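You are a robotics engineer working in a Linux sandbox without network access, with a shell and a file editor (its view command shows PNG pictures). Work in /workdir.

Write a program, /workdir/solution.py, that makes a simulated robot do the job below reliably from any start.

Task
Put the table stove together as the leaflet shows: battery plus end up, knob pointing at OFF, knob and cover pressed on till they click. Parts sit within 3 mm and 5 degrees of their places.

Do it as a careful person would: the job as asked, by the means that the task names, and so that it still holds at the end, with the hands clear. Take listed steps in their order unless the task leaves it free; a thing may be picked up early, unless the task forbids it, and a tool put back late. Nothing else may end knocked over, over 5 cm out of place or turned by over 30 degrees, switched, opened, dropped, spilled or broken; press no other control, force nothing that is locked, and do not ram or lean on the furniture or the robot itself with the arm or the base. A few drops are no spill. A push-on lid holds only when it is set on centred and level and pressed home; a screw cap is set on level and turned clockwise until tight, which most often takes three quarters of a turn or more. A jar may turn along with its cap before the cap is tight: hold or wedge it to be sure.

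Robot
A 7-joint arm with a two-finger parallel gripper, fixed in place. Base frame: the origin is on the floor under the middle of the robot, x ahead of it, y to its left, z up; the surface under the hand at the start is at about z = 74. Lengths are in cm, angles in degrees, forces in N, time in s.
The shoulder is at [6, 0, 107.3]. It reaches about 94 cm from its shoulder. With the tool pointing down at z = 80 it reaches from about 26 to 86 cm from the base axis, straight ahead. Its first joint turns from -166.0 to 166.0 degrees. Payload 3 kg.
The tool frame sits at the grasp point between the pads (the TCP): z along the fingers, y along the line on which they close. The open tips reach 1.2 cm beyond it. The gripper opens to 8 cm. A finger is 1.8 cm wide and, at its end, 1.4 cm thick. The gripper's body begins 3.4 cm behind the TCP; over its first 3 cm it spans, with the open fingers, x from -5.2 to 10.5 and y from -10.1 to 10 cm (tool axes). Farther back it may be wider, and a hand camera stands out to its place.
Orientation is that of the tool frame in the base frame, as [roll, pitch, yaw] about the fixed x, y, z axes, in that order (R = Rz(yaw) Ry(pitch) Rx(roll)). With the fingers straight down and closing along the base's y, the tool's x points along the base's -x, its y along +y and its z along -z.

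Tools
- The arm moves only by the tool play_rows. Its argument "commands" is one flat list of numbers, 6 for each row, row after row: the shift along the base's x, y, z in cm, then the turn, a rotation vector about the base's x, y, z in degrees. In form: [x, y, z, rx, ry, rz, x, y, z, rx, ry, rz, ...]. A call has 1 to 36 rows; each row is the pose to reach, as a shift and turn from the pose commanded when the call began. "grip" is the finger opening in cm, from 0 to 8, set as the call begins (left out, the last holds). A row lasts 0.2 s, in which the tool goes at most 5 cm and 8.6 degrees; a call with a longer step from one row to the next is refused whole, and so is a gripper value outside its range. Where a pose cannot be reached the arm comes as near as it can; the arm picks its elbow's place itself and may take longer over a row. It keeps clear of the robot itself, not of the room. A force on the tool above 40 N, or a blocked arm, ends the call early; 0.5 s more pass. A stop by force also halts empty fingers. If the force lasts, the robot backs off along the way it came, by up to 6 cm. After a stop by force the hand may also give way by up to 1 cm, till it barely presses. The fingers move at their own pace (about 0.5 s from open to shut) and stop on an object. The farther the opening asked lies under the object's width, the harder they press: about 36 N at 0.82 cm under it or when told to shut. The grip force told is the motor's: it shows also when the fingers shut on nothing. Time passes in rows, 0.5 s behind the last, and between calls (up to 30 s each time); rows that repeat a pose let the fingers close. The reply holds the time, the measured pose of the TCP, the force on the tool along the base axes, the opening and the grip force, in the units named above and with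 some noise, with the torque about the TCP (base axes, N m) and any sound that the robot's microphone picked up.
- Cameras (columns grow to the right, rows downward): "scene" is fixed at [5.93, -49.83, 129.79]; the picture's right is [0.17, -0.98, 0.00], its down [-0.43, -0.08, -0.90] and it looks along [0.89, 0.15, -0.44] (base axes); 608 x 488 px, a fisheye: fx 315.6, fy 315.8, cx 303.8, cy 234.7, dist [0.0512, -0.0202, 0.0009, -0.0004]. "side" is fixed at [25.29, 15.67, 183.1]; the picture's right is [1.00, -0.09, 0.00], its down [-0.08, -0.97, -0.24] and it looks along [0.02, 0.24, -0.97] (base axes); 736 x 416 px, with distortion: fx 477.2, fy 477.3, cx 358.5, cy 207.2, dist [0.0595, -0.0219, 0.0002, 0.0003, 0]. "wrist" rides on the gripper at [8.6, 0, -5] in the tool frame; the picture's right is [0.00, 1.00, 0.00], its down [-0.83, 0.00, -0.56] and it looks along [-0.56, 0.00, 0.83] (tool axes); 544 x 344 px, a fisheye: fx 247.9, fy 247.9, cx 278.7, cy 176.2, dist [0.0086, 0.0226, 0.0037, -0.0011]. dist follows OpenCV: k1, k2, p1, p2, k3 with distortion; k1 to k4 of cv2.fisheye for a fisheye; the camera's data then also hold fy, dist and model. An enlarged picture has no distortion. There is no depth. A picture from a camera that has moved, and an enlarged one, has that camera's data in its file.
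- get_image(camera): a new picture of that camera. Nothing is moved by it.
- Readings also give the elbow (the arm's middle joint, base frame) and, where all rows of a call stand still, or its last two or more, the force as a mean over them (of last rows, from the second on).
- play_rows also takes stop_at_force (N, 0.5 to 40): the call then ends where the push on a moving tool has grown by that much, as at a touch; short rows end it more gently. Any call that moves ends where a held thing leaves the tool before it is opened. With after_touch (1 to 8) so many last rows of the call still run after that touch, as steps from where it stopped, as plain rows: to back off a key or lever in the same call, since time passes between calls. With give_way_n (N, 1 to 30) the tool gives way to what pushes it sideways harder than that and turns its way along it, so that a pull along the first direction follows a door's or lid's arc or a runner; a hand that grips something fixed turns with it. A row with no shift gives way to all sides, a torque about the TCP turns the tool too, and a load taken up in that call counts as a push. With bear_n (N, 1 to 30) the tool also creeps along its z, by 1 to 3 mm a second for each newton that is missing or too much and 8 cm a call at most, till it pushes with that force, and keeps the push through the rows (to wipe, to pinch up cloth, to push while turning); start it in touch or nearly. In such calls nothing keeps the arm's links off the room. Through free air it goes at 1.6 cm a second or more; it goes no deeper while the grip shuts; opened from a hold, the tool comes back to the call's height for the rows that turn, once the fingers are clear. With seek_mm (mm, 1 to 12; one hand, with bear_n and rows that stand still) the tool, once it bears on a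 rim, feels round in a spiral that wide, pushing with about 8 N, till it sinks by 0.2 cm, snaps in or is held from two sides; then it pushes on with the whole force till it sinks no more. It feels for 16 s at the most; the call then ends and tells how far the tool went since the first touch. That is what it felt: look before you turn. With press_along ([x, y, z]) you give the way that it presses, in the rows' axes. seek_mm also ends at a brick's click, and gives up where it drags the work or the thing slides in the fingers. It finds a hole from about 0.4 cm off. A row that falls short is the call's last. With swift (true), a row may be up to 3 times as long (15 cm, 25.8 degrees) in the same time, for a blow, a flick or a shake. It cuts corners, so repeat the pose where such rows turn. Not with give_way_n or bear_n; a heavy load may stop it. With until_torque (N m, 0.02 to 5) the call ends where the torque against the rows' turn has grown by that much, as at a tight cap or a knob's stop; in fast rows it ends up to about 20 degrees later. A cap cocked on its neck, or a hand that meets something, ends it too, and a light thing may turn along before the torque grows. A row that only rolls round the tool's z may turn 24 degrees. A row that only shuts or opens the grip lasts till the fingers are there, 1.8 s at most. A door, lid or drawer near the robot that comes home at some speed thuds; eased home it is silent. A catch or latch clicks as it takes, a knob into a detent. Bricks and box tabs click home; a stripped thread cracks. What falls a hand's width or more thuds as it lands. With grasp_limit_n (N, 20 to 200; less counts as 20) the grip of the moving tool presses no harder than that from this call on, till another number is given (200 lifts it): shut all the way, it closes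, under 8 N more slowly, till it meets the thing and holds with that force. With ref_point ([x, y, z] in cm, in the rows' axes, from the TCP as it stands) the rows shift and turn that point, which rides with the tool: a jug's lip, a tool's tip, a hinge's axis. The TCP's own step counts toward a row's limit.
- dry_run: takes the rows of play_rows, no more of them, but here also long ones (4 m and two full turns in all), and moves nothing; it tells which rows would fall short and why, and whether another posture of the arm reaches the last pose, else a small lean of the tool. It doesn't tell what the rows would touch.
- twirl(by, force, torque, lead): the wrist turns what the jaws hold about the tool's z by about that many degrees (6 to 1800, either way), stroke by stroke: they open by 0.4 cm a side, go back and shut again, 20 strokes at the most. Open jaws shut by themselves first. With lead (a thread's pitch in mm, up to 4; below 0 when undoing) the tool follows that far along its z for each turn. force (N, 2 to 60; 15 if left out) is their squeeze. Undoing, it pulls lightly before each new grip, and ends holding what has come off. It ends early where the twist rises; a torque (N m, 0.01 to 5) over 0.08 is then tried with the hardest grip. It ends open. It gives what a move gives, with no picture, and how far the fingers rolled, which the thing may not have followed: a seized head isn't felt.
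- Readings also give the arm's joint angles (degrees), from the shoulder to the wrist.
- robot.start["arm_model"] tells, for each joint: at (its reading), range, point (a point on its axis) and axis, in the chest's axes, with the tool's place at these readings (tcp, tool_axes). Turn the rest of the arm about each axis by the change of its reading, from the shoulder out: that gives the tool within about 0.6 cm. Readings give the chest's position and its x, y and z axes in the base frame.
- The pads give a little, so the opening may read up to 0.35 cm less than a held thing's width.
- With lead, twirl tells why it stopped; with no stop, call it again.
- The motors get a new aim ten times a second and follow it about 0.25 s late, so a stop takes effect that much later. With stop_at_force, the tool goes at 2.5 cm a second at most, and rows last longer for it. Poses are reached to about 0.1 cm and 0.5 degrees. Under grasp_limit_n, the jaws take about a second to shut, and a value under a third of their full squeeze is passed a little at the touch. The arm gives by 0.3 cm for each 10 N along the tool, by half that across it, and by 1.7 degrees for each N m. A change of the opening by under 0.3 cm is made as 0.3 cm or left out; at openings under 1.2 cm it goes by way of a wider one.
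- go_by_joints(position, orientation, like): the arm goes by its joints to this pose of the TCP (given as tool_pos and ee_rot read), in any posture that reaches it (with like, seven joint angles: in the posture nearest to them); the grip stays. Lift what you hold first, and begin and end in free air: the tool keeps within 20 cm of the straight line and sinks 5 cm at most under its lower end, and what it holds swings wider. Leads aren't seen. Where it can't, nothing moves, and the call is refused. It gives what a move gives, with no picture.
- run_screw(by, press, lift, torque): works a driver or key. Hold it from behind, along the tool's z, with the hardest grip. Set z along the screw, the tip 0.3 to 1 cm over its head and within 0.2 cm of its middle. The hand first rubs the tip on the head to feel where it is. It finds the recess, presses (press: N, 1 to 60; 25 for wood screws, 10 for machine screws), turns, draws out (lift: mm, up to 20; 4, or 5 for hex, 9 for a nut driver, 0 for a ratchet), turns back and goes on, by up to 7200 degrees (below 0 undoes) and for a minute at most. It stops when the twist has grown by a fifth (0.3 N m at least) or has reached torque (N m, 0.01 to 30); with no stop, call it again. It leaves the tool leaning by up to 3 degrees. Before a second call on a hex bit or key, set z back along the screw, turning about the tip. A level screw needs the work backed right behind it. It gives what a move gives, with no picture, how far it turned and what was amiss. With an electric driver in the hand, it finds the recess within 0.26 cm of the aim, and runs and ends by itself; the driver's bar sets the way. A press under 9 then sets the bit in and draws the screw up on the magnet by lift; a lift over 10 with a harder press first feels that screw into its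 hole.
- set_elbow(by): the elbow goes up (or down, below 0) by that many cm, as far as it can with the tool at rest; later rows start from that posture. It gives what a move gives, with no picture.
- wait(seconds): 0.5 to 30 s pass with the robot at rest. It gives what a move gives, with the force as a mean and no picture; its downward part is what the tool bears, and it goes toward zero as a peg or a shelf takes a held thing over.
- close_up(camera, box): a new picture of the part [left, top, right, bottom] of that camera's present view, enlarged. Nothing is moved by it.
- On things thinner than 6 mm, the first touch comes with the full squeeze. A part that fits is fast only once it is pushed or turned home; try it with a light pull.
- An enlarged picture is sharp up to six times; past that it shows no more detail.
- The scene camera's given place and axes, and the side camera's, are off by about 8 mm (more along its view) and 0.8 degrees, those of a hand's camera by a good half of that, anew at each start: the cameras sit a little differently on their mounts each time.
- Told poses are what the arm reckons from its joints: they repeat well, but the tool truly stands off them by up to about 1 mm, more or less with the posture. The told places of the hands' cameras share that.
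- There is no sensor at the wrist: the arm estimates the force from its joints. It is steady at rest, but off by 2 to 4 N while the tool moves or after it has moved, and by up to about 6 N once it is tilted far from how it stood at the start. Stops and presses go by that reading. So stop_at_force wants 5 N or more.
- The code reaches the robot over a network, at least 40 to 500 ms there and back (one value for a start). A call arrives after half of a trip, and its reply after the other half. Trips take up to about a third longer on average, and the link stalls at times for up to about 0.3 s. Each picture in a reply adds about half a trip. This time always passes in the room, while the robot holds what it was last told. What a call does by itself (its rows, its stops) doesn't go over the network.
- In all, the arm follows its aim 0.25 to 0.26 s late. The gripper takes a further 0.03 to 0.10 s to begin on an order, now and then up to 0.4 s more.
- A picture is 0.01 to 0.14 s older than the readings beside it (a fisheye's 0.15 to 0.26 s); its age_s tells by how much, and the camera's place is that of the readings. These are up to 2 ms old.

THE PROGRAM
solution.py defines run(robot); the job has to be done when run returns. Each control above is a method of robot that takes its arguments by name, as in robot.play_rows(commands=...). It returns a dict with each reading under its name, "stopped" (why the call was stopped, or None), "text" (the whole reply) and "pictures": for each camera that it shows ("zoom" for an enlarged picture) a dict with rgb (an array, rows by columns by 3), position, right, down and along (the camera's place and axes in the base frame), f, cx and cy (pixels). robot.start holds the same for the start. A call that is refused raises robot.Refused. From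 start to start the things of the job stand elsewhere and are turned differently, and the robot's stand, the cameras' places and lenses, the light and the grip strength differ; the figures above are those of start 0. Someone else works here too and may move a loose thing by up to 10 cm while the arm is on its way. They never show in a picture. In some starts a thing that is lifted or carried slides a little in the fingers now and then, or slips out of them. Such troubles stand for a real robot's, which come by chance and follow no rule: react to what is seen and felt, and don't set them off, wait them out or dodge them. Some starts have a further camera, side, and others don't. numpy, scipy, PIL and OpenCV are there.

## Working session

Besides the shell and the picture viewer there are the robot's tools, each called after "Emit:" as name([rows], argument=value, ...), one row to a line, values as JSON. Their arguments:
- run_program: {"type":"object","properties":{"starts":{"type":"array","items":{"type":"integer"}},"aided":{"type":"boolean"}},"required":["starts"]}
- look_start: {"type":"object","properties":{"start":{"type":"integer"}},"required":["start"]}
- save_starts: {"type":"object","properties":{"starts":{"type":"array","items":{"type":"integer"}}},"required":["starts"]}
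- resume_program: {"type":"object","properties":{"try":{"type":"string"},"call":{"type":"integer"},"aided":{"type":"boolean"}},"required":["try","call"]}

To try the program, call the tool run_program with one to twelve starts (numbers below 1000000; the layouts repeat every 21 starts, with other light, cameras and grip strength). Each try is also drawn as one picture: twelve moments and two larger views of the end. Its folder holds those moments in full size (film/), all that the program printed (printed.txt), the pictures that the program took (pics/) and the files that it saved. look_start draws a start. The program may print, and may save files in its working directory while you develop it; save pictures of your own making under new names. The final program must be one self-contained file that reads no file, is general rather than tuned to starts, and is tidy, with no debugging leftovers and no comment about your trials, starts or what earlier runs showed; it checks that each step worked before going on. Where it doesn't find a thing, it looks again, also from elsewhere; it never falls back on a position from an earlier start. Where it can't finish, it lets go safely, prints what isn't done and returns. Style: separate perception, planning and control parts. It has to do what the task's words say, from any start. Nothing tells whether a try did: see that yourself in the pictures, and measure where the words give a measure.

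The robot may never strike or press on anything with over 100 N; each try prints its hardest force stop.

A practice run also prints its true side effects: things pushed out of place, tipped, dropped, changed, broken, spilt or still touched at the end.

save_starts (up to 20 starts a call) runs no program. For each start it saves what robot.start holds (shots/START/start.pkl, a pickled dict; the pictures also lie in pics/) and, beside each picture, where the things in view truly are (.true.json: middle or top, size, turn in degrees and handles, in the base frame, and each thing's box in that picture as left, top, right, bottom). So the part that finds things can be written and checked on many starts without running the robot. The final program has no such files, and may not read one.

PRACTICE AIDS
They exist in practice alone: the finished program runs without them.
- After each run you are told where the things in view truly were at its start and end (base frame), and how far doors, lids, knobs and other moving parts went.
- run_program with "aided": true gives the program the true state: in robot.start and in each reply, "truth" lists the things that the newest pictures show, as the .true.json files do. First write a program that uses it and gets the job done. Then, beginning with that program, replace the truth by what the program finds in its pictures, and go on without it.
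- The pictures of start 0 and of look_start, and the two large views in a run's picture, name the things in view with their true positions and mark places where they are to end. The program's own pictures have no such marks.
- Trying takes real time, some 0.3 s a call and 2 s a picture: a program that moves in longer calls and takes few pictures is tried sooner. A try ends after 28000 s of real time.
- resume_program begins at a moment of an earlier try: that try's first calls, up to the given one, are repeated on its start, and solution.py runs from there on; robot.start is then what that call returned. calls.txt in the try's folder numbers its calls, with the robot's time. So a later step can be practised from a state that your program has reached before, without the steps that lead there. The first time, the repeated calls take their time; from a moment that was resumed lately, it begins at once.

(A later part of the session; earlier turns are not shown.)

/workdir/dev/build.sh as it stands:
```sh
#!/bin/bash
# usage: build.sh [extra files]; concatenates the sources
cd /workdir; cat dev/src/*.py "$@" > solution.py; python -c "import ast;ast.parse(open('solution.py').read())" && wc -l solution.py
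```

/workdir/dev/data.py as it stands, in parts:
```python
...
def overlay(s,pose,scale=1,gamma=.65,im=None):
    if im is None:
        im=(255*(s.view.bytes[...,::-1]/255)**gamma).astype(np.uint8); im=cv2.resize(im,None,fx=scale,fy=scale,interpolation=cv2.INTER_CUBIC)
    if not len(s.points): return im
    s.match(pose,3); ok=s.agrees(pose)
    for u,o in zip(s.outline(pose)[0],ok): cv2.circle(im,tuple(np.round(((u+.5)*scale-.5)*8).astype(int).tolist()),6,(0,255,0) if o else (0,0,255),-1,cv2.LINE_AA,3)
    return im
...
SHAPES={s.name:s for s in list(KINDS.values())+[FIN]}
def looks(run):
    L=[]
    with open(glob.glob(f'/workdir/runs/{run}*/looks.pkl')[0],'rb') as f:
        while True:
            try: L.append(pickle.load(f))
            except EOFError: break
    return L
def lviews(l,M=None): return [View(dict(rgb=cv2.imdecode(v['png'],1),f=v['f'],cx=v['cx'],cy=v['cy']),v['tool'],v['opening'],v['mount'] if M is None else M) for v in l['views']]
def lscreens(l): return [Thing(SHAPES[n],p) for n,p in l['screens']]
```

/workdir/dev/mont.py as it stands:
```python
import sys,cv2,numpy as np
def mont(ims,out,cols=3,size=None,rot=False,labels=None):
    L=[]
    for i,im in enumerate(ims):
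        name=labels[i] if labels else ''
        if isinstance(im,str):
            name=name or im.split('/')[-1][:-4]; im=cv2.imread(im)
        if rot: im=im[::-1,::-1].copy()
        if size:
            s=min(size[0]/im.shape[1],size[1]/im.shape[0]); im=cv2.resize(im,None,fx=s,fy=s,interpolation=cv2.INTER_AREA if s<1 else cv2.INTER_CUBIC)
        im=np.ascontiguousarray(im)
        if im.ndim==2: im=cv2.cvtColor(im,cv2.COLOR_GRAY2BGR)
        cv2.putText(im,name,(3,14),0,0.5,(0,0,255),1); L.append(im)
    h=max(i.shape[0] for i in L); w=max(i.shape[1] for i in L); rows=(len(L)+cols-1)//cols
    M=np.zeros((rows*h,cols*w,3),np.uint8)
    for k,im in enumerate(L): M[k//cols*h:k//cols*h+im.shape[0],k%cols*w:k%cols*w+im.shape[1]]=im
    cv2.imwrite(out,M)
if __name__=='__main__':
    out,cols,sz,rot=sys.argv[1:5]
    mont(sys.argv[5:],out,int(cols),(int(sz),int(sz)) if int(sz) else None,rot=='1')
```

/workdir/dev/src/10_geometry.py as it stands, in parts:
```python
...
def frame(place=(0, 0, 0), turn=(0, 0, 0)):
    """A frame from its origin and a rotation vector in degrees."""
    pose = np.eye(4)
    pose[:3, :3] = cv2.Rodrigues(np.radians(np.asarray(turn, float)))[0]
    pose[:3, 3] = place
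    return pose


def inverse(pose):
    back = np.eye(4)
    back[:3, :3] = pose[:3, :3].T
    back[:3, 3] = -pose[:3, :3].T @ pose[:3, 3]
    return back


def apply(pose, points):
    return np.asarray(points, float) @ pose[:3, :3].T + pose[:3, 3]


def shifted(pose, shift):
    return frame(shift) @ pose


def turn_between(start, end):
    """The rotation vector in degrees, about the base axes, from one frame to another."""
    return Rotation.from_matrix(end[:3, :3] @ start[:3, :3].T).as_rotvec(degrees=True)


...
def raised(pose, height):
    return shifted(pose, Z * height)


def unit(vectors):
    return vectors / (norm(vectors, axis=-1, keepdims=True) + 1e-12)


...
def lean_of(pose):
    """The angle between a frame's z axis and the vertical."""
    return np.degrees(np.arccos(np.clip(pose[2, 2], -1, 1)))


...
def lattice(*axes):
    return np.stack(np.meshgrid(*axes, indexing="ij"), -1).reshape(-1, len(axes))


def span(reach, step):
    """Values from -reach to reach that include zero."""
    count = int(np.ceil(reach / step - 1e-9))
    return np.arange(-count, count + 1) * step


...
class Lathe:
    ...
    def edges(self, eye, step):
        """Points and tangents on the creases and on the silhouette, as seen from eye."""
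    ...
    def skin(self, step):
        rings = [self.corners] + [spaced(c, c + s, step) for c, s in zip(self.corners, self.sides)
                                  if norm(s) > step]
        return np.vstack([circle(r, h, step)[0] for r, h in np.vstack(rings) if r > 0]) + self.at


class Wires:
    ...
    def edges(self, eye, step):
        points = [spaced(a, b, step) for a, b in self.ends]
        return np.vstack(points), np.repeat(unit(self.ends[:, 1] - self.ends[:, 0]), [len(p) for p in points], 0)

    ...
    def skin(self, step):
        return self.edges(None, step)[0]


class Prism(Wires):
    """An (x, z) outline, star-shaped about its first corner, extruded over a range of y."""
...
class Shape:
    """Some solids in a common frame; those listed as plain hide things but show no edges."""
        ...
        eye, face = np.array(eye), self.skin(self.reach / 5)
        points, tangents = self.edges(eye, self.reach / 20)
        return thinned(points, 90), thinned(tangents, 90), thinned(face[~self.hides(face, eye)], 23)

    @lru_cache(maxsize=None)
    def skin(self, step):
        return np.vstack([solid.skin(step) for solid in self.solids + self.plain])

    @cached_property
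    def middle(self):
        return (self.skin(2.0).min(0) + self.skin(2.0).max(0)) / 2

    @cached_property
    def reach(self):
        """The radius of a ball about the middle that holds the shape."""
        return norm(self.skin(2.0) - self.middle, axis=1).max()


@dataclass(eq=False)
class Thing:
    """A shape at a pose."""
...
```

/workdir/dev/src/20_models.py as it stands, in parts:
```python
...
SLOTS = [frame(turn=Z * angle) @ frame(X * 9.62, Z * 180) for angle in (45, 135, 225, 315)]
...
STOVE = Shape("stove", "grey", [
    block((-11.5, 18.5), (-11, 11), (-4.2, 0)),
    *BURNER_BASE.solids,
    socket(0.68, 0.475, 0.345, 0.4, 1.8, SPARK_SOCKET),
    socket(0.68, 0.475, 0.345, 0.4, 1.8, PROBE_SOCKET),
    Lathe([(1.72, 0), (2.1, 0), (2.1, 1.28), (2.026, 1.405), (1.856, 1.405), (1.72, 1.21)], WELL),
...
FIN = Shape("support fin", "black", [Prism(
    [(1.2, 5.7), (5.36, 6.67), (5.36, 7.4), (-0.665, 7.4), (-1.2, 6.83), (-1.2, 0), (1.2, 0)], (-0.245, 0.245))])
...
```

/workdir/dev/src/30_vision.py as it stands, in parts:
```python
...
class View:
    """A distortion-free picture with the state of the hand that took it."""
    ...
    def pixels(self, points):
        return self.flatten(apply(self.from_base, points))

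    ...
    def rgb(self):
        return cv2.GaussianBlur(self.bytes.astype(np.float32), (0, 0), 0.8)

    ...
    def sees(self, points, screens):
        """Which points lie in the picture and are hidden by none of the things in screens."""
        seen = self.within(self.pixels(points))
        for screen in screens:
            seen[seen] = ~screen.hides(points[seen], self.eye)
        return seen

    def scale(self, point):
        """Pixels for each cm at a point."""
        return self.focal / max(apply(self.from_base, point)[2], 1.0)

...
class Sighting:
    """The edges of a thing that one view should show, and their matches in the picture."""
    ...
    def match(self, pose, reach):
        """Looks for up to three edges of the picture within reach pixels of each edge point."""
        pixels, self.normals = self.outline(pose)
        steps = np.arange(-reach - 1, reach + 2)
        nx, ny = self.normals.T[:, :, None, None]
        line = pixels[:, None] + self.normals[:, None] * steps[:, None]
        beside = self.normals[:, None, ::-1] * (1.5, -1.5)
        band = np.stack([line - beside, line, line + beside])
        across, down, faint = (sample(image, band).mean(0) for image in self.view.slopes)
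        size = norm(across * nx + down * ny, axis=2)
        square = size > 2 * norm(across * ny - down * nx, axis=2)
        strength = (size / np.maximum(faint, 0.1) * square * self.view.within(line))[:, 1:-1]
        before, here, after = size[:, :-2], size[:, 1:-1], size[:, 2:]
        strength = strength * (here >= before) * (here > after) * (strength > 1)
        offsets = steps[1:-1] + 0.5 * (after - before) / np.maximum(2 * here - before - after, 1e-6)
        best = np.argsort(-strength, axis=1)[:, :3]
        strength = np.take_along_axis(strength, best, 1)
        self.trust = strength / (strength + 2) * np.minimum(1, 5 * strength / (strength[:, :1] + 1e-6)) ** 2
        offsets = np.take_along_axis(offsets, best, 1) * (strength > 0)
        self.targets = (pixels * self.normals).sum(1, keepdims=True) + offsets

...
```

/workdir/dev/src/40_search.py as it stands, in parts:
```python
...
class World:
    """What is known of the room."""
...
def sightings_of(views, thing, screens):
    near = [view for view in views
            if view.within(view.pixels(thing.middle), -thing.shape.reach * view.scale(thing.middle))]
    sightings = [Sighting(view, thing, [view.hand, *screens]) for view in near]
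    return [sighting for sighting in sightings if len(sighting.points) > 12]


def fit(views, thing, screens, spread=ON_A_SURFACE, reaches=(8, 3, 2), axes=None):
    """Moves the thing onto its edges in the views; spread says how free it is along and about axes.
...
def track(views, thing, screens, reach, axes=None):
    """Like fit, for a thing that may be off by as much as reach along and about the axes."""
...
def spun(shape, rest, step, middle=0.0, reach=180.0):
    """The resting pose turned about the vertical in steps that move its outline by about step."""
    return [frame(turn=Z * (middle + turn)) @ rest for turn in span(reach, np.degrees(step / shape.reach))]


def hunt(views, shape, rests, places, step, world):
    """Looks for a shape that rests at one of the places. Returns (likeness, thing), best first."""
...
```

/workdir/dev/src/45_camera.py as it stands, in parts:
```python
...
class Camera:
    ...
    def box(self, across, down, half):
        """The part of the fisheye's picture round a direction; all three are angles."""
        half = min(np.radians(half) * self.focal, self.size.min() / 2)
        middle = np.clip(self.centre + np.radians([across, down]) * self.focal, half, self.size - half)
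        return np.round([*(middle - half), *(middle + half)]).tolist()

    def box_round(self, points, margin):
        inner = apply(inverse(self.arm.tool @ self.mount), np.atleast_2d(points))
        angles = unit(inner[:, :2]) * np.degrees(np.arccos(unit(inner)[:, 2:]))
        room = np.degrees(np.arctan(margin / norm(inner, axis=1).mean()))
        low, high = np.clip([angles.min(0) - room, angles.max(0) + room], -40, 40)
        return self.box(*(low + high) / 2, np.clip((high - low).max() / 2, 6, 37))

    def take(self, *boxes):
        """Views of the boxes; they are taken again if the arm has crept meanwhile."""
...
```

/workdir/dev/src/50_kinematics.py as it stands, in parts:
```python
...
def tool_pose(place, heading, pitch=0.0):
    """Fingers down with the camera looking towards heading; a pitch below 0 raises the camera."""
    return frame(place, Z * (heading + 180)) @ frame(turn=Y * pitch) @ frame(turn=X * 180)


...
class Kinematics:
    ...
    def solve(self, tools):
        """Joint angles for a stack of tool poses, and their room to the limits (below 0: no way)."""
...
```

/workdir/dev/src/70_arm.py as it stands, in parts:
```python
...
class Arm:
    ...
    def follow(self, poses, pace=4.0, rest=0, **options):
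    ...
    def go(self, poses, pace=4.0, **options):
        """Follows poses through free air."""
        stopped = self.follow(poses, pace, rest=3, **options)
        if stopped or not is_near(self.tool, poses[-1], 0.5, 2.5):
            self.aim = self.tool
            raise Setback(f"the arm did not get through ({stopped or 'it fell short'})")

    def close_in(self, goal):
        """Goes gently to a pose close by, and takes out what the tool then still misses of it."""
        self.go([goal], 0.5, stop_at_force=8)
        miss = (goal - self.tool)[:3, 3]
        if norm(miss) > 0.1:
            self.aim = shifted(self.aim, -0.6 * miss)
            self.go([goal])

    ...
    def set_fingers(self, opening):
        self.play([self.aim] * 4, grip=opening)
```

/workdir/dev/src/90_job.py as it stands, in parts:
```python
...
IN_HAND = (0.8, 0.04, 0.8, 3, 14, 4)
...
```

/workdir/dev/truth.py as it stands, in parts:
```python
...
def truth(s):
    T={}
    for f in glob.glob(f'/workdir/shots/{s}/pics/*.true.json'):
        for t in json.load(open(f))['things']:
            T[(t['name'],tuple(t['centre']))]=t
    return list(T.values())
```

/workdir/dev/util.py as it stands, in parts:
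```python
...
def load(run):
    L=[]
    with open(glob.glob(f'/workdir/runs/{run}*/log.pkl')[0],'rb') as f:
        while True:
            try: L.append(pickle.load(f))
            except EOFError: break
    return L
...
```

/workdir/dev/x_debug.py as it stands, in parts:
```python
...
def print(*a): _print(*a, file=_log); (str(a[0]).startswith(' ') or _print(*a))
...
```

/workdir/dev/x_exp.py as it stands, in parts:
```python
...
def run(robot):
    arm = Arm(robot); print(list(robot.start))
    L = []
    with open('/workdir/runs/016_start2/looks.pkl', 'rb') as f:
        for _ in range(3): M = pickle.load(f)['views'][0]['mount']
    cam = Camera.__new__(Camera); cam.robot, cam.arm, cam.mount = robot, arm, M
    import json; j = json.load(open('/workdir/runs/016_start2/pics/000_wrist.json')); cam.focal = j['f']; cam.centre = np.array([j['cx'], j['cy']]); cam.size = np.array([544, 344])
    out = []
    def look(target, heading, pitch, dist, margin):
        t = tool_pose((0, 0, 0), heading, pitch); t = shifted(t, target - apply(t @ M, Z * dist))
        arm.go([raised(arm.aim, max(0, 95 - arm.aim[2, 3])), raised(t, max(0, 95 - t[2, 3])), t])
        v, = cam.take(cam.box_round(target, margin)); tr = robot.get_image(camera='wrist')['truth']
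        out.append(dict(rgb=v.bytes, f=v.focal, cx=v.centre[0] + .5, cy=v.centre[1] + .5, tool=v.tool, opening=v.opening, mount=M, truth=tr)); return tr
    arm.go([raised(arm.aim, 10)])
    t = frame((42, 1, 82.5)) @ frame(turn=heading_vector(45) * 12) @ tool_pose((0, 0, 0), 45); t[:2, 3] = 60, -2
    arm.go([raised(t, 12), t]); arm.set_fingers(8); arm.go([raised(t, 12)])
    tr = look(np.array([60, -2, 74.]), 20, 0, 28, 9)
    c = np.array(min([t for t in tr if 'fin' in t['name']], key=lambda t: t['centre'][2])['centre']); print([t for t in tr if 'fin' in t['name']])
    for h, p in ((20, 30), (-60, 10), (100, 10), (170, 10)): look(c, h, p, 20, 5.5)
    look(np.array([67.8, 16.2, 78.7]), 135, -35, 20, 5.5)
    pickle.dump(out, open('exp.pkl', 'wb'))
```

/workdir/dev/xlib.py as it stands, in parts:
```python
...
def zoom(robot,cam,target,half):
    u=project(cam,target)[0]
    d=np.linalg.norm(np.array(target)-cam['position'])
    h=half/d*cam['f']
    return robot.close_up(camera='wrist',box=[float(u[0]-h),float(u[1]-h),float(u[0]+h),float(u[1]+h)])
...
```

Emit:
resume_program(try="016_start2", call=199, aided=true)

```text
start 2: the program ran to its end; ended at 372 s after 31 calls; force stops 0; side effects: none; picture: runs/017_start2/film.png
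truly, at the start (base frame, cm): table stove middle [38.0, 38.0, 77.5], turned -45.0 degrees; igniter middle [48.2, 12.6, 76.2], turned -118.0 degrees; flame probe middle [55.0, 44.0, 76.4], turned -125.0 degrees; burner head middle [14.8, 47.8, 76.3], turned 19.0 degrees; flame ring middle [3.9, 54.4, 74.7], turned 163.0 degrees; centre cap middle [73.7, 13.4, 75.2], turned 55.0 degrees; drip pan middle [24.7, 59.2, 75.0], turned -45.0 degrees; support fin middle [57.4, 26.9, 78.7], turned 44.0 degrees; support fin middle [60.9, 23.3, 78.7], turned 44.0 degrees; support fin middle [64.3, 19.8, 78.7], turned 44.0 degrees; support fin middle [67.8, 16.2, 78.7], turned 44.0 degrees; battery middle [22.0, 73.9, 77.1], turned -98.0 degrees; battery cover middle [54.7, 8.7, 75.4], turned -141.0 degrees; stove knob middle [43.5, 16.1, 75.4], turned -2.0 degrees
truly, at the end (base frame, cm): table stove middle [38.0, 38.0, 77.5], turned -45.0 degrees; igniter middle [35.8, 43.2, 81.6], turned -117.0 degrees; flame probe middle [38.3, 40.7, 81.8], turned -80.0 degrees; burner head middle [34.6, 39.7, 81.7], turned -26.0 degrees; flame ring middle [-3.2, 61.2, 74.7], turned 160.0 degrees; centre cap middle [34.7, 39.7, 84.8], turned -5.0 degrees; drip pan middle [34.7, 39.6, 80.0], turned -90.0 degrees; support fin middle [60.7, -5.0, 74.2], turned 41.0 degrees; support fin middle [60.9, 23.3, 78.7], turned 44.0 degrees; support fin middle [64.3, 19.8, 78.7], turned 44.0 degrees; support fin middle [67.8, 16.2, 78.7], turned 44.0 degrees; battery middle [22.0, 73.9, 77.1], turned -98.0 degrees; battery cover middle [54.7, 8.7, 75.4], turned -141.0 degrees; stove knob middle [43.5, 16.1, 75.4], turned -2.0 degrees; parts stand middle [60.7, 19.7, 75.2], turned -46.0 degrees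; leaflet middle [64.7, 56.5, 87.3], turned -53.0 degrees
['stopped', 'text', 't', 'tool_pos', 'ee_rot', 'force', 'mean force', 'wrist_torque', 'gripper_width', 'grip_force', 'joint angles', 'elbow', 'chest position', 'chest axes', 'truth', 'pictures', 'arm_model']
[{'name': 'support fin', 'centre': [60.7, -5.0, 74.2], 'size': [6.6, 0.5, 7.4], 'yaw': 41.0, 'tilt': 90, 'foot_top_z': [74.0, 74.5]}, {'name': 'support fin', 'centre': [60.9, 23.3, 78.7], 'size': [6.6, 0.5, 7.4], 'yaw': 44.0, 'tilt': 0, 'foot_top_z': [75.0, 82.4]}, {'name': 'support fin', 'centre': [64.3, 19.8, 78.7], 'size': [6.6, 0.5, 7.4], 'yaw': 44.0, 'tilt': 0, 'foot_top_z': [75.0, 82.4]}, {'name': 'support fin', 'centre': [67.8, 16.2, 78.7], 'size': [6.6, 0.5, 7.4], 'yaw': 44.0, 'tilt': 0, 'foot_top_z': [75.0, 82.4]}]
```

```bash
cd /workdir && python dev/mont.py tmp/m.png 3 480 0 $(ls runs/017_start2/pics/*zoom.png | tail -5); cat dev/fitlib.py
```

```text
from util import *
for f in ('00_head','10_geometry','30_vision'): exec(open(f'/workdir/dev/src/{f}.py').read())
@lru_cache(None)
def hand_shape(o):
    h=o/2
    return Shape([block((-1,1),(h-.05,h+1.6),(-.7,1.3)),block((-1,1),(-h-1.6,-h+.05),(-.7,1.3)),block((-1.2,1.2),(h+.8,h+2.8),(-3.4,-.6)),block((-1.2,1.2),(-h-2.8,-h-.8),(-3.4,-.6))])
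M0=np.eye(4); M0[:3,:3]=Rotation.from_matrix([[0,-.8268,-.5625],[1,0,0],[0,-.5625,.8268]]).as_matrix(); M0[:3,3]=8.6,0,-5
def toolof(e):
    T=np.eye(4); T[:3,:3]=Rotation.from_euler('xyz',e['ee_rot'],degrees=True).as_matrix(); T[:3,3]=e['tool_pos']; return T
def viewof(e,M): return View(pic(e),toolof(e),e['gripper_width'],M)
def overlay(s,pose,scale=1,gamma=.65,im=None):
    if im is None:
        im=(255*(s.view.bytes[...,::-1]/255)**gamma).astype(np.uint8); im=cv2.resize(im,None,fx=scale,fy=scale,interpolation=cv2.INTER_CUBIC)
    s.match(pose,3); ok=s.agrees(pose)
    for u,o in zip(s.outline(pose)[0],ok): cv2.circle(im,tuple(np.round(((u+.5)*scale-.5)*8).astype(int).tolist()),6,(0,255,0) if o else (0,0,255),-1,cv2.LINE_AA,3)
    return im
def fitdims(items,D,S,reaches=(8,5,3,2)):
    """items(D)-> list of (view,shape,pose,viewpose); D dict, S spreads"""
    D=dict(D); D0=dict(D); keys=list(S)
    for reach in reaches:
        it=items(D); ss=[]; meta=[]
        for v,sh,pose,vp in it:
            v.set_mount(inverse(v.tool)@vp); s=Sighting(v,sh,pose); s.match(pose,reach); ss.append(s)
            eye=apply(inverse(pose),v.eye); step=5*norm(eye)/v.focal; P,_=sh.edges(eye,step); seen=v.sees(apply(pose,P),[(sh,pose)]); meta.append((eye,step,seen))
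        def places(D):
            o=[]
            for (v,sh,pose,vp),s,(eye,step,seen) in zip(items(D),ss,meta):
                P=sh.edges(eye,step)[0]
                P=P[seen] if len(P)==len(seen) else s.points
                o.append((v.flatten(apply(inverse(vp)@pose,P))*s.normals).sum(1))
            return np.concatenate(o)
        p0=places(D); J=np.array([(places({**D,k:D[k]+1e-6})-p0)/1e-6*S[k] for k in keys])
        tg=np.vstack([s.targets for s in ss]); tr=np.vstack([s.trust for s in ss]); x=np.zeros(len(keys)); off=np.array([(D[k]-D0[k])/S[k] for k in keys])
        for slack in np.geomspace(reach/2,reach/4,10):
            g=tg-(p0+x@J)[:,None]; o=tr*np.exp(-.5*(g/slack)**2); t=o.sum(1); r=(o*g).sum(1)/(t+1e-9); w=t/(t+.25)/slack**2
            x+=np.linalg.solve((J*w)@J.T+np.eye(len(x)),(J*w)@r-(x+off))
        for k,d in zip(keys,x): D[k]+=d*S[k]
        print(reach,len(r),np.sqrt((w*r*r).sum()/w.sum()),(t>.1).mean())
    return D
def show(it,out,cols=3,scale=1,rot=True):
    ims=[]
    for v,sh,pose,vp in it:
        v.set_mount(inverse(v.tool)@vp); ims.append(overlay(Sighting(v,sh,pose),pose,scale))
    mont(ims,out,cols,rot=rot)
def rzscan(views,rr,zr,res=0.01):
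    """views: list of (view,pose)"""
    rs=np.arange(*rr,res); zs=np.arange(*zr,res); A=np.zeros((len(zs),len(rs))); an=np.linspace(0,2*np.pi,72,endpoint=False); rad=np.c_[np.cos(an),np.sin(an),0*an]; tan=rad[:,[1,0,2]]*(-1,1,0)
    for v,pose in views:
        for i,z in enumerate(zs):
            P=rs[:,None,None]*rad+Z*z; u=v.pixels(apply(pose,P)); t=unit(v.pixels(apply(pose,P+.01*tan))-u); f=sample(v.directions,u); nx,ny=t[...,1],-t[...,0]
            A[i]+=np.maximum(0,(f[...,0]*(nx*nx-ny*ny)+f[...,1]*2*nx*ny)*8-7*norm(f,axis=-1)).mean(1)
    A/=len(views); A=cv2.GaussianBlur(A,(0,0),1); pk=np.argwhere((A==cv2.dilate(A,np.ones((9,9))))&(A>.12))
    return sorted([(round(float(rs[j]),3),round(float(zs[i]),3),round(float(A[i,j]),2)) for i,j in pk],key=lambda t:-t[2])[:12]
```

View /workdir/tmp/m.png

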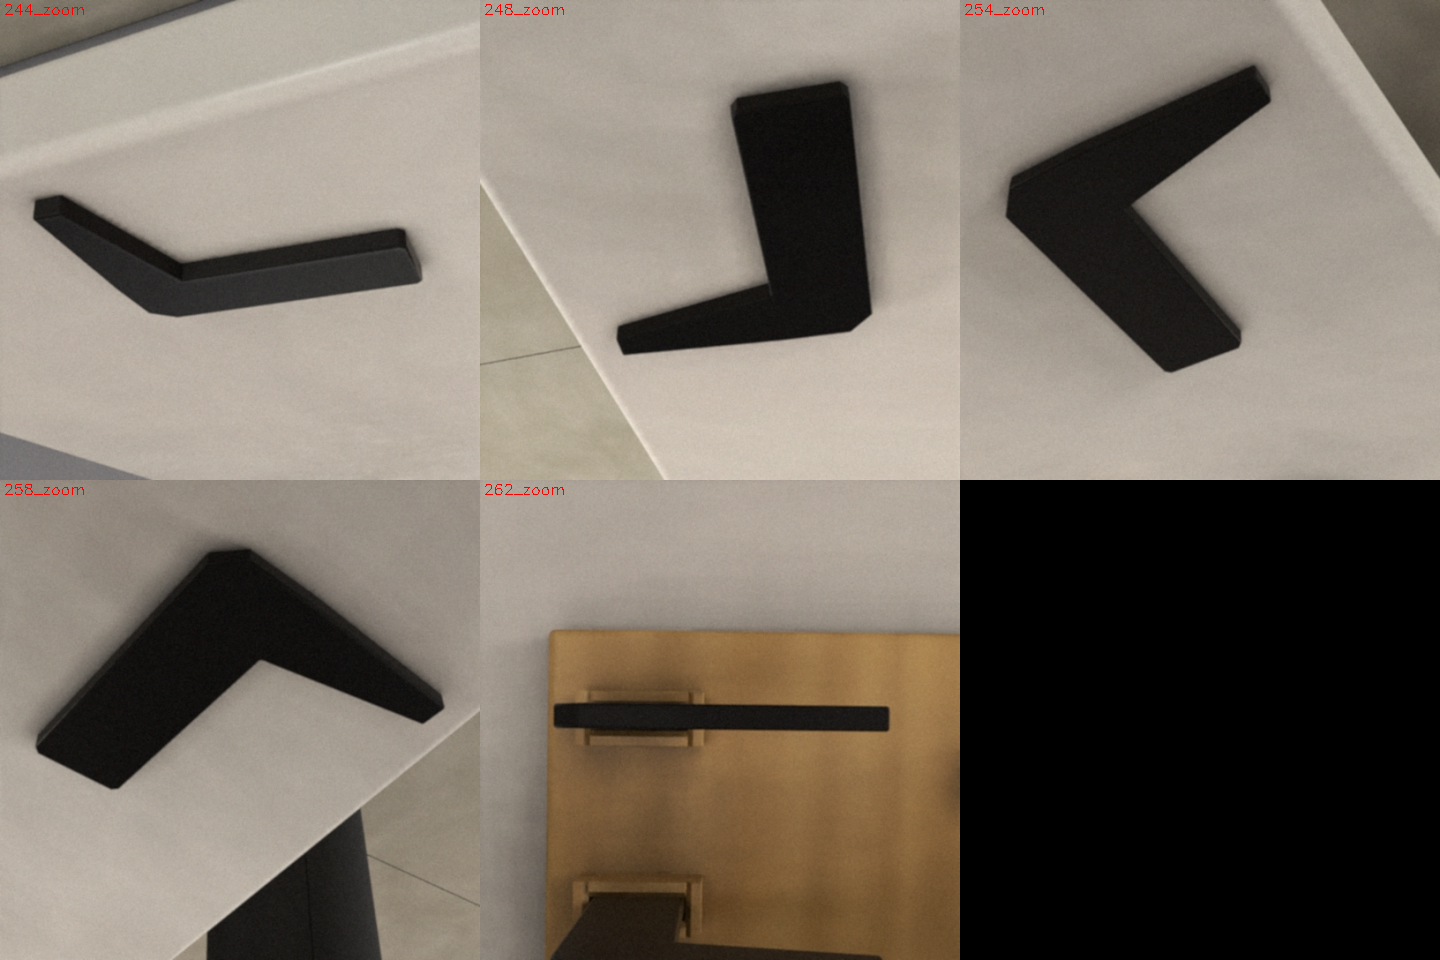

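```bash
cd /workdir/dev && cat > dims.py <<'E'
from data import *
def fitdims(items,D,S,reaches=(8,5,3,2),screens=lambda k:[]):
    D=dict(D); D0=dict(D); keys=list(S)
    for reach in reaches:
        ss=[]; meta=[]
        for k,(v,th) in enumerate(items(D)):
            sc=[v.hand,*screens(k)]; s=Sighting(v,th,sc); s.match(th.pose,reach); ss.append(s)
            eye=apply(inverse(th.pose),v.eye); step=min(5 / v.scale(th.middle), th.shape.reach / 12); P,_=th.shape.edges(eye,step); meta.append((eye,step,v.sees(apply(th.pose,P),sc)))
        def places(D):
            o=[]
            for (v,th),s,(eye,step,seen) in zip(items(D),ss,meta):
                P=th.shape.edges(eye,step)[0]; P=P[seen] if len(P)==len(seen) else s.points
                o.append((v.pixels(apply(th.pose,P))*s.normals).sum(1))
            return np.concatenate(o)
        p0=places(D); J=np.array([(places({**D,k:D[k]+1e-6})-p0)/1e-6*S[k] for k in keys])
        tg=np.vstack([s.targets for s in ss]); tr=np.vstack([s.trust for s in ss]); x=np.zeros(len(keys)); off=np.array([(D[k]-D0[k])/S[k] for k in keys])
        for slack in np.geomspace(reach/2,reach/4,10):
            g=tg-(p0+x@J)[:,None]; o=tr*np.exp(-.5*(g/slack)**2); t=o.sum(1); r=(o*g).sum(1)/(t+1e-9); w=t/(t+.25)/slack**2
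            x+=np.linalg.solve((J*w)@J.T+np.eye(len(x)),(J*w)@r-(x+off))
        for k,d in zip(keys,x): D[k]+=d*S[k]
    print(reach,len(r),np.sqrt((w*r*r).sum()/w.sum()).round(2),(t>.1).mean().round(2))
    return D
from types import SimpleNamespace as N
E
cat > t.py <<'E'
from dims import *
E=pickle.load(open('../runs/017_start2/exp.pkl','rb')); V=[View(e,e['tool'],e['opening'],e['mount']) for e in E[:5]]
W=World(); rests=[r for s in (90,-90) for r in spun(FIN,frame(Z*.25,X*s)@frame(-FIN.middle),.3)]
t=time.time(); F=hunt(V[:1],FIN,rests,lattice(span(4,.2),span(4,.2),[0])+(60.7,-5,74),.2,W); print(time.time()-t,[round(f[0],2) for f in F]); P=F[0][1].pose
G=dict(a=5.7,b=5.4,c=6.7,e=-.6,f=6.8,g=.25,w=1.2,h=7.4,k=.12); D=dict(G,x=0,y=0,z=0,yaw=0); S={k:.2 for k in D}; S['yaw']=2
for k in range(5):
    for j in range(3): D[f'v{k}{j}']=0; S[f'v{k}{j}']=.02
def items(D):
    d=N(**D); sh=Shape('f','black',[Prism([(d.w,d.a),(d.b,d.c),(d.b,d.h),(d.e,d.h),(-d.w,d.f),(-d.w,d.k),(-d.w+d.k,0),(d.w-d.k,0),(d.w,d.k)],(-d.g,d.g))])
    return [(v,Thing(sh,shifted(P@frame((d.x,d.y,d.z),Y*d.yaw),[D[f'v{k}{j}'] for j in range(3)]))) for k,v in enumerate(V)]
D=fitdims(items,D,S,(12,8,5,3,2)); print({k:round(float(v),3) for k,v in D.items()})
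mont([overlay(Sighting(v,t,[]),t.pose) for v,t in items(D)[1:]],'../tmp/m.png',4)
E
python t.py
```

```text
1.2050220966339111 [np.float64(0.66), np.float64(0.35), np.float64(0.16), np.float64(0.06), np.float64(0.06)]
2 1811 0.34 0.72
{'a': 5.605, 'b': 5.377, 'c': 6.508, 'e': -0.615, 'f': 6.769, 'g': 0.236, 'w': 1.179, 'h': 7.35, 'k': 0.132, 'x': 0.04, 'y': -0.003, 'z': 0.035, 'yaw': -0.816, 'v00': 0.026, 'v01': -0.031, 'v02': -0.024, 'v10': 0.003, 'v11': -0.025, 'v12': 0.109, 'v20': -0.017, 'v21': 0.044, 'v22': -0.011, 'v30': -0.017, 'v31': -0.036, 'v32': -0.031, 'v40': 0.004, 'v41': 0.046, 'v42': -0.043}
```

```bash
cd /workdir/dev && cat >> t.py <<'E'
for g in (1.6,2.2):
    V=[View(e,e['tool'],e['opening'],e['mount']) for e in E[:5]]
    for v in V: v.bytes=(v.bytes/170.)**g*170
    D2=fitdims(items,D,S,(3,2)); print(g,{k:round(float(v),3) for k,v in D2.items() if k in G})
E
python t.py | tail -4; python - <<'E'
import cv2,glob
im=cv2.imread(sorted(glob.glob('/workdir/runs/017_start2/pics/*zoom.png'))[-1])
print(im[240:295,350:390,2].mean(1).round().astype(int))
E
```

```text
2 1807 0.32 0.68
1.6 {'a': 5.606, 'b': 5.381, 'c': 6.506, 'e': -0.618, 'f': 6.774, 'g': 0.242, 'w': 1.184, 'h': 7.36, 'k': 0.132}
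2 1812 0.33 0.62
2.2 {'a': 5.607, 'b': 5.382, 'c': 6.506, 'e': -0.629, 'f': 6.781, 'g': 0.252, 'w': 1.186, 'h': 7.362, 'k': 0.136}
[150 150 150 150 150 151 151 151 151 152 152 150 151 148 130  91  46  24
  24  24  24  24  24  25  26  24  24  25  26  25  25  26  26  26  25  24
  24  24  25  25  25  24  28  58 107 142 154 155 154 153 153 153 154 153
 153]
```

```bash
cd /workdir/dev && cat > ed.py <<'E'
def sub(f,a,b):
    f='/workdir/dev/'+(f if '.' in f else __import__('glob').glob(f'src/{f}*',root_dir='/workdir/dev')[0]); s=open(f).read(); assert a in s,(f,a); open(f,'w').write(s.replace(a,b,1))
def between(f,a,b,new):
    f='/workdir/dev/'+(f if '.' in f else __import__('glob').glob(f'src/{f}*',root_dir='/workdir/dev')[0]); s=open(f).read(); i=s.index(a); j=s.index(b,i+1) if b else len(s); open(f,'w').write(s[:i]+new+s[j:])
E
cat > t_hand.py <<'E'
from data import *
import collections
R=collections.defaultdict(list)
for run in ('016_start0','016_start2'):
    for l in looks(run):
        if l['fn']!='track' or l['r']<.3: continue
        V=lviews(l); th=Thing(SHAPES[l['name']],l['before']); r=track(V,th,lscreens(l),*l['args']); hand=l['args'][1] is not None
        e=(th.middle-l['truth']['centre'])@V[0].tool[:3,:3]
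        R[l['name'],hand].append([r,l['r'],*e,lean_of(th.pose)-l['truth']['tilt']])
        if hand and 'fin' in l['name'] and len(sys.argv)>1: print(l['n'],np.round(R[l['name'],hand][-1],2),l['truth']['tilt'])
for k in sorted(R): a=np.array(R[k]); print(f'{k[0]:14s}',int(k[1]),len(a),a.mean(0).round(2),a.std(0)[2:].round(2),a[:,0].min().round(2))
E
python - <<'E'
from ed import *
between('20','FIN = ','BATTERY =','''FIN = Shape("support fin", "black", [Prism(
    [(1.2, 5.6), (5.4, 6.5), (5.4, 7.4), (-0.6, 7.4), (-1.2, 6.8), (-1.2, 0), (1.2, 0)], (-0.25, 0.25))])
''')
E
python t_hand.py | grep fin; python - <<'E'
from ed import *
between('30','    @cached_property\n    def slopes','    @cached_property\n    def directions','''    @cached_property
    def slopes(self):
        """The colour gradients in linear light, and for each pixel the gradient that counts as faint."""
        light = cv2.GaussianBlur((self.bytes / np.float32(255) + 0.05) ** 2.4, (0, 0), 0.8)
        across = cv2.Sobel(light, cv2.CV_32F, 1, 0, scale=255 / 8)
        down = cv2.Sobel(light, cv2.CV_32F, 0, 1, scale=255 / 8)
        gain = 2.4 * light.mean(2) ** (1.4 / 2.4)
        grain = np.median((norm(across, axis=2) / gain)[::4, ::4])
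        return across, down, np.float32(gain * (0.25 + 1.2 * grain + 0.006 * self.rgb.mean(2)))

''')
sub('30','np.maximum(faint, 0.1)','np.maximum(faint, 1e-3)')
E
python t_hand.py 1
```

```text
support fin    0 23 [ 0.82  0.83  0.02  0.02  0.03 -0.24] [0.14 0.06 0.11 1.35] 0.64
support fin    1 22 [ 0.78  0.81 -0.16 -0.01  0.17  1.26] [0.18 0.04 0.09 1.87] 0.65
200 [ 0.8   0.87 -0.38  0.03  0.23  3.36] 0
213 [ 0.82  0.87 -0.14 -0.03  0.09  1.98] 0
216 [ 0.79  0.85  0.02 -0.06  0.11  1.37] 0
219 [ 0.71  0.81 -0.23  0.03  0.19 -1.63] 2
242 [ 0.8   0.92 -0.12 -0.04  0.09  2.24] 0
245 [ 0.8   0.9  -0.17 -0.05  0.13  2.52] 0
249 [ 0.72  0.78 -0.23  0.02  0.14 -0.95] 2
271 [ 0.79  0.83 -0.34 -0.01  0.21  2.88] 0
276 [ 0.8   0.88 -0.06  0.01  0.13  2.42] 0
281 [ 0.81  0.76 -0.33 -0.03  0.18 -1.06] 2
196 [ 0.8   0.83 -0.34  0.04  0.25  2.14] 0
199 [ 0.74  0.79 -0.09  0.03  0.22  1.36] 0
202 [ 0.79  0.79 -0.31  0.05  0.24 -1.77] 2
222 [ 0.8   0.81  0.1  -0.08  0.03  1.94] 0
225 [ 0.81  0.82 -0.19  0.04  0.25  0.51] 0
228 [ 0.77  0.79 -0.37  0.03  0.23 -1.73] 2
247 [ 0.86  0.85  0.07 -0.09  0.07  1.65] 0
250 [ 0.79  0.85 -0.19  0.    0.25  2.67] 0
254 [ 0.7   0.78 -0.27 -0.02  0.2  -2.77] 3
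274 [ 0.65  0.69 -0.11  0.01 -0.03  1.39] 0
277 [ 0.74  0.7   0.4  -0.03 -0.04  4.31] 0
281 [ 0.63  0.64 -0.1  -0.04  0.15 -1.87] 2
battery        0 6 [0.77 0.77 0.11 0.02 0.01 0.03] [0.04 0.04 0.04 0.04] 0.67
battery        1 6 [0.75 0.76 0.04 0.02 0.04 0.08] [0.07 0.04 0.07 0.3 ] 0.67
battery cover  0 6 [ 0.78  0.78  0.    0.   -0.02  0.03] [0.09 0.05 0.04 0.04] 0.66
battery cover  1 6 [ 0.72  0.73 -0.05  0.04  0.02  0.12] [0.02 0.02 0.06 0.06] 0.62
burner head    0 5 [ 0.82  0.82  0.03  0.01 -0.    0.04] [0.03 0.03 0.03 0.04] 0.76
burner head    1 5 [0.78 0.78 0.06 0.02 0.02 0.15] [0.03 0.07 0.03 0.01] 0.74
centre cap     0 5 [ 0.81  0.82  0.04  0.01  0.04 -0.13] [0.05 0.03 0.05 0.27] 0.62
centre cap     1 6 [ 0.59  0.6   0.06 -0.01  0.02  0.27] [0.04 0.03 0.04 0.15] 0.48
drip pan       0 6 [ 0.83  0.83  0.06  0.03 -0.01  0.08] [0.02 0.04 0.05 0.04] 0.74
drip pan       1 6 [ 0.79  0.79  0.08  0.05 -0.01  0.12] [0.03 0.06 0.06 0.15] 0.74
flame probe    0 6 [ 0.67  0.68  0.07 -0.02 -0.01  0.14] [0.04 0.07 0.03 0.18] 0.42
flame probe    1 6 [0.59 0.6  0.02 0.01 0.05 0.32] [0.04 0.06 0.05 0.17] 0.5
flame ring     0 3 [ 0.86  0.87 -0.01 -0.01  0.04  0.01] [0.01 0.06 0.04 0.  ] 0.83
flame ring     1 3 [ 0.83  0.85 -0.   -0.06 -0.01  0.13] [0.   0.04 0.03 0.09] 0.81
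igniter        0 6 [ 0.6   0.61  0.1   0.04 -0.1   0.04] [0.08 0.04 0.07 0.05] 0.46
igniter        1 6 [0.59 0.59 0.04 0.03 0.03 0.23] [0.04 0.04 0.04 0.17] 0.53
knob           0 5 [ 0.59  0.6   0.01 -0.01 -0.04  0.05] [0.02 0.04 0.02 0.09] 0.42
knob           1 5 [ 0.51  0.51  0.01 -0.02 -0.01  0.27] [0.03 0.05 0.03 0.13] 0.39
support fin    0 23 [ 0.8   0.83  0.01  0.02  0.03 -0.32] [0.15 0.06 0.13 1.32] 0.61
support fin    1 22 [ 0.77  0.81 -0.15 -0.01  0.15  0.95] [0.18 0.04 0.09 1.97] 0.63
```

```bash
cd /workdir/dev && cat > t.py <<'E'
from data import *
ims=[]
for run in ('016_start0','016_start2'):
    for l in looks(run):
        if l['name']!='support fin' or l['args'][1] is None or l['truth']['tilt']: continue
        t=l['truth']; V=lviews(l); P=frame(t['centre'],Z*(t['yaw']+180))@frame(-FIN.middle); th=Thing(FIN,P); T=V[0].tool
        th.pose=shifted(P,-T[:3,1]*apply(inverse(T)@P,(0,0,6))[1]); P=th.pose
        r=fit(V,th,lscreens(l),(.1,.02,.1,1,1,2),(14,8,4,2),T)
        print(l['n'],round(r,2),(th.middle-t['centre'])@T[:3,:3],turn_between(P,th.pose)@T[:3,:3],round(V[0].focal))
        if l['n'] in (213,196,274): ims.append(overlay(sightings_of(V,th,lscreens(l))[0],th.pose,2,.5)[:,350:750])
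mont(ims,'../tmp/m.png',3)
E
python t.py
```

```text
200 0.74 [-0.037 -0.003  0.036] [ 0.407 -0.433  0.162] 522
213 0.82 [-0.13  -0.042  0.07 ] [ 0.475 -0.97  -0.037] 525
216 0.79 [-0.046 -0.054  0.096] [ 0.009 -0.343 -0.054] 537
242 0.78 [-0.053 -0.033  0.04 ] [ 0.447 -0.759 -0.199] 522
245 0.74 [-0.067 -0.024  0.044] [-0.027 -0.479 -0.312] 552
271 0.76 [-0.024 -0.02  -0.002] [ 0.248 -0.341 -0.123] 484
276 0.78 [-0.005  0.008  0.034] [-0.01  -0.382 -0.065] 495
196 0.86 [ 0.008 -0.033  0.07 ] [1.944 0.145 0.182] 521
199 0.67 [-0.028  0.039  0.058] [-0.042 -0.473  0.04 ] 539
222 0.84 [ 0.073 -0.074  0.048] [ 1.771 -0.047  0.28 ] 515
225 0.71 [-0.039  0.049  0.047] [-0.193 -0.457  0.092] 539
247 0.86 [ 0.065 -0.089  0.06 ] [1.707 0.159 0.219] 521
250 0.74 [-0.02   0.011  0.139] [-0.23  -0.425 -0.   ] 545
274 0.62 [ 0.008 -0.006 -0.021] [-0.134  0.246  0.427] 483
277 0.67 [ 0.061 -0.005  0.004] [-0.15   0.662  0.528] 476
```

View /workdir/tmp/m.png

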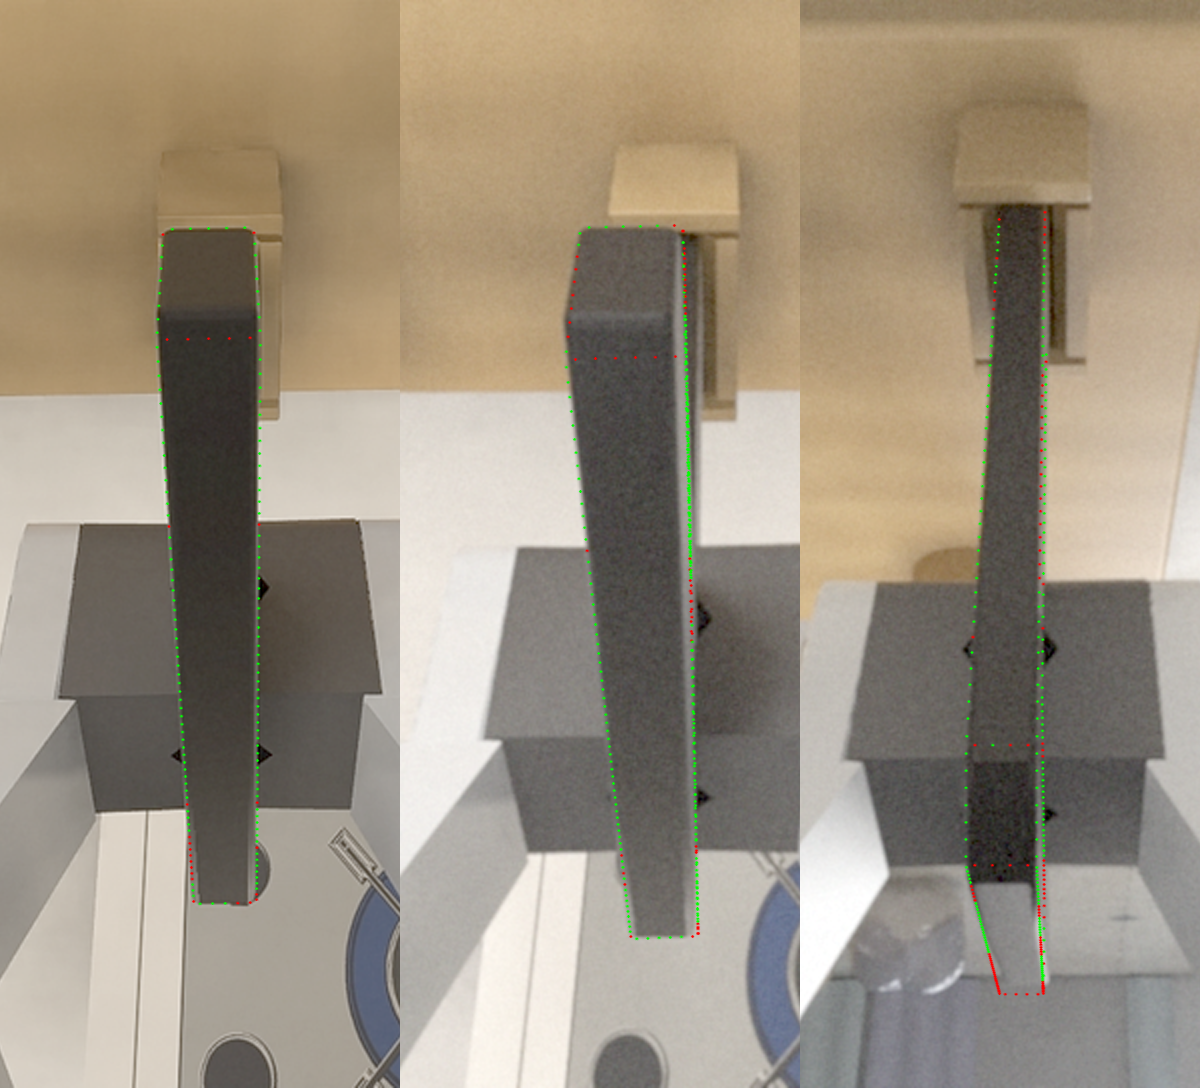

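```bash
cd /workdir/dev && python - <<'E'
from ed import *
between('x_exp.py','    arm.go([raised(arm.aim, 10)])',None,'''    def truth(name, near): return min([t for t in robot.get_image(camera='scene')['truth'] + robot.get_image(camera='wrist')['truth'] if t['name'] == name], key=lambda t: norm(np.array(t['centre']) - near))
    def to(t): arm.go([raised(arm.aim, max(0, 97 - arm.aim[2, 3])), raised(t, max(0, 97 - t[2, 3])), raised(t, 3)]); arm.close_in(t)
    arm.go([raised(arm.aim, -3)], .4); arm.set_fingers(2); arm.go([raised(arm.aim, 10)]); arm.set_fingers(8)
    stove = frame((38, 38, 79), Z * -45) @ frame((-3.5, -1.3, 0))
    for c, k, h in (((57.4, 26.9, 78.7), 3, 90), ((60.9, 23.3, 78.7), 0, -90)):
        tr = truth('support fin', c); P = frame(tr['centre'], Z * (tr['yaw'] + 180)) @ frame(-FIN.middle); g = tool_pose((2.1, 0, 6.75), h)
        to(P @ g); arm.set_fingers(0); print(arm.opening, arm.force); arm.go([raised(arm.aim, 3)], .6)
        fin = Thing(FIN, arm.tool @ inverse(g)); V = cam.take(cam.box_round(fin.skin(1.), 1)); print(track(V, fin, [], IN_HAND, arm.tool), lean_of(fin.pose), fin.middle, truth('support fin', fin.middle))
        g = inverse(fin.pose) @ arm.tool; goal = stove @ SLOTS[k] @ g; to(raised(goal, 2)); st = Thing(STOVE, stove); fin.pose = arm.tool @ inverse(g)
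        print(fit(cam.take(cam.box(0, -4, 37)), st, [fin], frame and (.3, .3, .05, .05, .05, .5))); stove = st.pose; goal = stove @ SLOTS[k] @ g; arm.close_in(raised(goal, 2))
        print(arm.follow([raised(goal, -.1)], .12, stop_at_force=7), (arm.tool - goal)[:3, 3]); arm.set_fingers(7.5); arm.go([raised(arm.aim, 6)], 1); print(truth('support fin', goal[:3, 3]))
    arm.set_fingers(3)
    for p in (0, 15, 25, -25, -45):
        h = 1.2 * np.cos(np.radians(p)) + .9 * abs(np.sin(np.radians(p))); t = tool_pose((50, -4, 74 + h), -20, p); to(raised(t, .4))
        arm.follow([raised(t, -.6)], .05, stop_at_force=6); print(p, round(arm.tool[2, 3] - t[2, 3], 2), arm.force); arm.go([raised(t, 3)])
    for name, c, z in (('battery cover', (54.7, 8.7), 76.9), ('stove knob', (43.5, 16.1), 75.5)):
        arm.set_fingers(7); to(tool_pose((*c, z), 0)); arm.set_fingers(0); arm.go([raised(arm.aim, 20), tool_pose((45, -10, 100), -60), tool_pose((40, -20, 110), -140, -40), tool_pose((30, -30, 118), -140, -85)])
        j = json.load(open('/workdir/runs/016_start2/pics/000_scene.json')); d = np.array([j['right'], j['down'], j['along']]) @ (arm.tool[:3, 3] - j['position']); u = unit(d[:2]) * np.arccos(unit(d)[2]) * j['f'] + (j['cx'], j['cy'])
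        robot.close_up(camera='scene', box=np.round([*(u - 45), *(u + 45)]).tolist())
        arm.go([tool_pose((40, -20, 110), -140, -40), tool_pose((45, -10, 100), -60)]); to(tool_pose((*c, z + .1), 0)); arm.set_fingers(7); arm.go([raised(arm.aim, 10)])
''')
E
./build.sh dev/x_exp.py
```

```text
1490 solution.py
```

Emit:
resume_program(try="016_start2", call=199, aided=true)

```text
start 2: the program crashed; ended at 355 s after 16 calls; force stops 0; side effects: pan fin is still touched; picture: runs/018_start2/film.png
truly, at the start (base frame, cm): table stove middle [38.0, 38.0, 77.5], turned -45.0 degrees; igniter middle [48.2, 12.6, 76.2], turned -118.0 degrees; flame probe middle [55.0, 44.0, 76.4], turned -125.0 degrees; burner head middle [14.8, 47.8, 76.3], turned 19.0 degrees; flame ring middle [3.9, 54.4, 74.7], turned 163.0 degrees; centre cap middle [73.7, 13.4, 75.2], turned 55.0 degrees; drip pan middle [24.7, 59.2, 75.0], turned -45.0 degrees; support fin middle [57.4, 26.9, 78.7], turned 44.0 degrees; support fin middle [60.9, 23.3, 78.7], turned 44.0 degrees; support fin middle [64.3, 19.8, 78.7], turned 44.0 degrees; support fin middle [67.8, 16.2, 78.7], turned 44.0 degrees; battery middle [22.0, 73.9, 77.1], turned -98.0 degrees; battery cover middle [54.7, 8.7, 75.4], turned -141.0 degrees; stove knob middle [43.5, 16.1, 75.4], turned -2.0 degrees
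truly, at the end (base frame, cm): table stove middle [38.0, 38.0, 77.5], turned -45.0 degrees; igniter middle [35.8, 43.2, 81.6], turned -117.0 degrees; flame probe middle [38.3, 40.7, 81.8], turned -80.0 degrees; burner head middle [34.6, 39.7, 81.7], turned -26.0 degrees; flame ring middle [-3.2, 61.2, 74.7], turned 160.0 degrees; centre cap middle [34.7, 39.7, 84.8], turned -5.0 degrees; drip pan middle [34.7, 39.6, 80.0], turned -90.0 degrees; support fin middle [43.1, 30.1, 87.8], turned -40.0 degrees; support fin middle [60.9, 23.3, 78.7], turned 44.0 degrees; support fin middle [64.3, 19.8, 78.7], turned 44.0 degrees; support fin middle [67.8, 16.2, 78.7], turned 44.0 degrees; battery middle [22.0, 73.9, 77.1], turned -98.0 degrees; battery cover middle [54.7, 8.7, 75.4], turned -141.0 degrees; stove knob middle [43.5, 16.1, 75.4], turned -2.0 degrees; parts stand middle [60.7, 19.7, 75.2], turned -46.0 degrees; leaflet middle [64.7, 56.5, 87.3], turned -53.0 degrees
['stopped', 'text', 't', 'tool_pos', 'ee_rot', 'force', 'mean force', 'wrist_torque', 'gripper_width', 'grip_force', 'joint angles', 'elbow', 'chest position', 'chest axes', 'truth', 'pictures', 'arm_model']
6.53 [ 0.2 -1.1 -1.4]
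0.5988749102083963 0.596864762339876 [57.42422056 27.02246662 81.63930963] {'name': 'support fin', 'centre': [57.5, 27.0, 81.7], 'size': [6.6, 0.5, 7.4], 'yaw': 44.0, 'tilt': 1, 'foot_top_z': [78.0, 85.4]}
Traceback (most recent call last):
  File "solution.py", line 1479, in run
    g = inverse(fin.pose) @ arm.tool; goal = stove @ SLOTS[k] @ g; to(raised(goal, 2)); st = Thing(STOVE, stove); fin.pose = arm.tool @ inverse(g)
                                                                   ~~^^^^^^^^^^^^^^^^^
  File "solution.py", line 1472, in to
    def to(t): arm.go([raised(arm.aim, max(0, 97 - arm.aim[2, 3])), raised(t, max(0, 97 - t[2, 3])), raised(t, 3)]); arm.close_in(t)
               ~~~~~~^^^^^^^^^^^^^^^^^^^^^^^^^^^^^^^^^^^^^^^^^^^^^^^^^^^^^^^^^^^^^^^^^^^^^^^^^^^^^^^^^^^^^^^^^^^^^^
  File "solution.py", line 1266, in go
    raise Setback(f"the arm did not get through ({stopped or 'it fell short'})")
<run_path>.Setback: the arm did not get through (it fell short)
```

```bash
cd /workdir/dev && sed -i 's/78.7), 3, 90)/78.7), 3, -90)/; s/; print(list(robot.start))//' x_exp.py && ./build.sh dev/x_exp.py
```

```text
1490 solution.py
```

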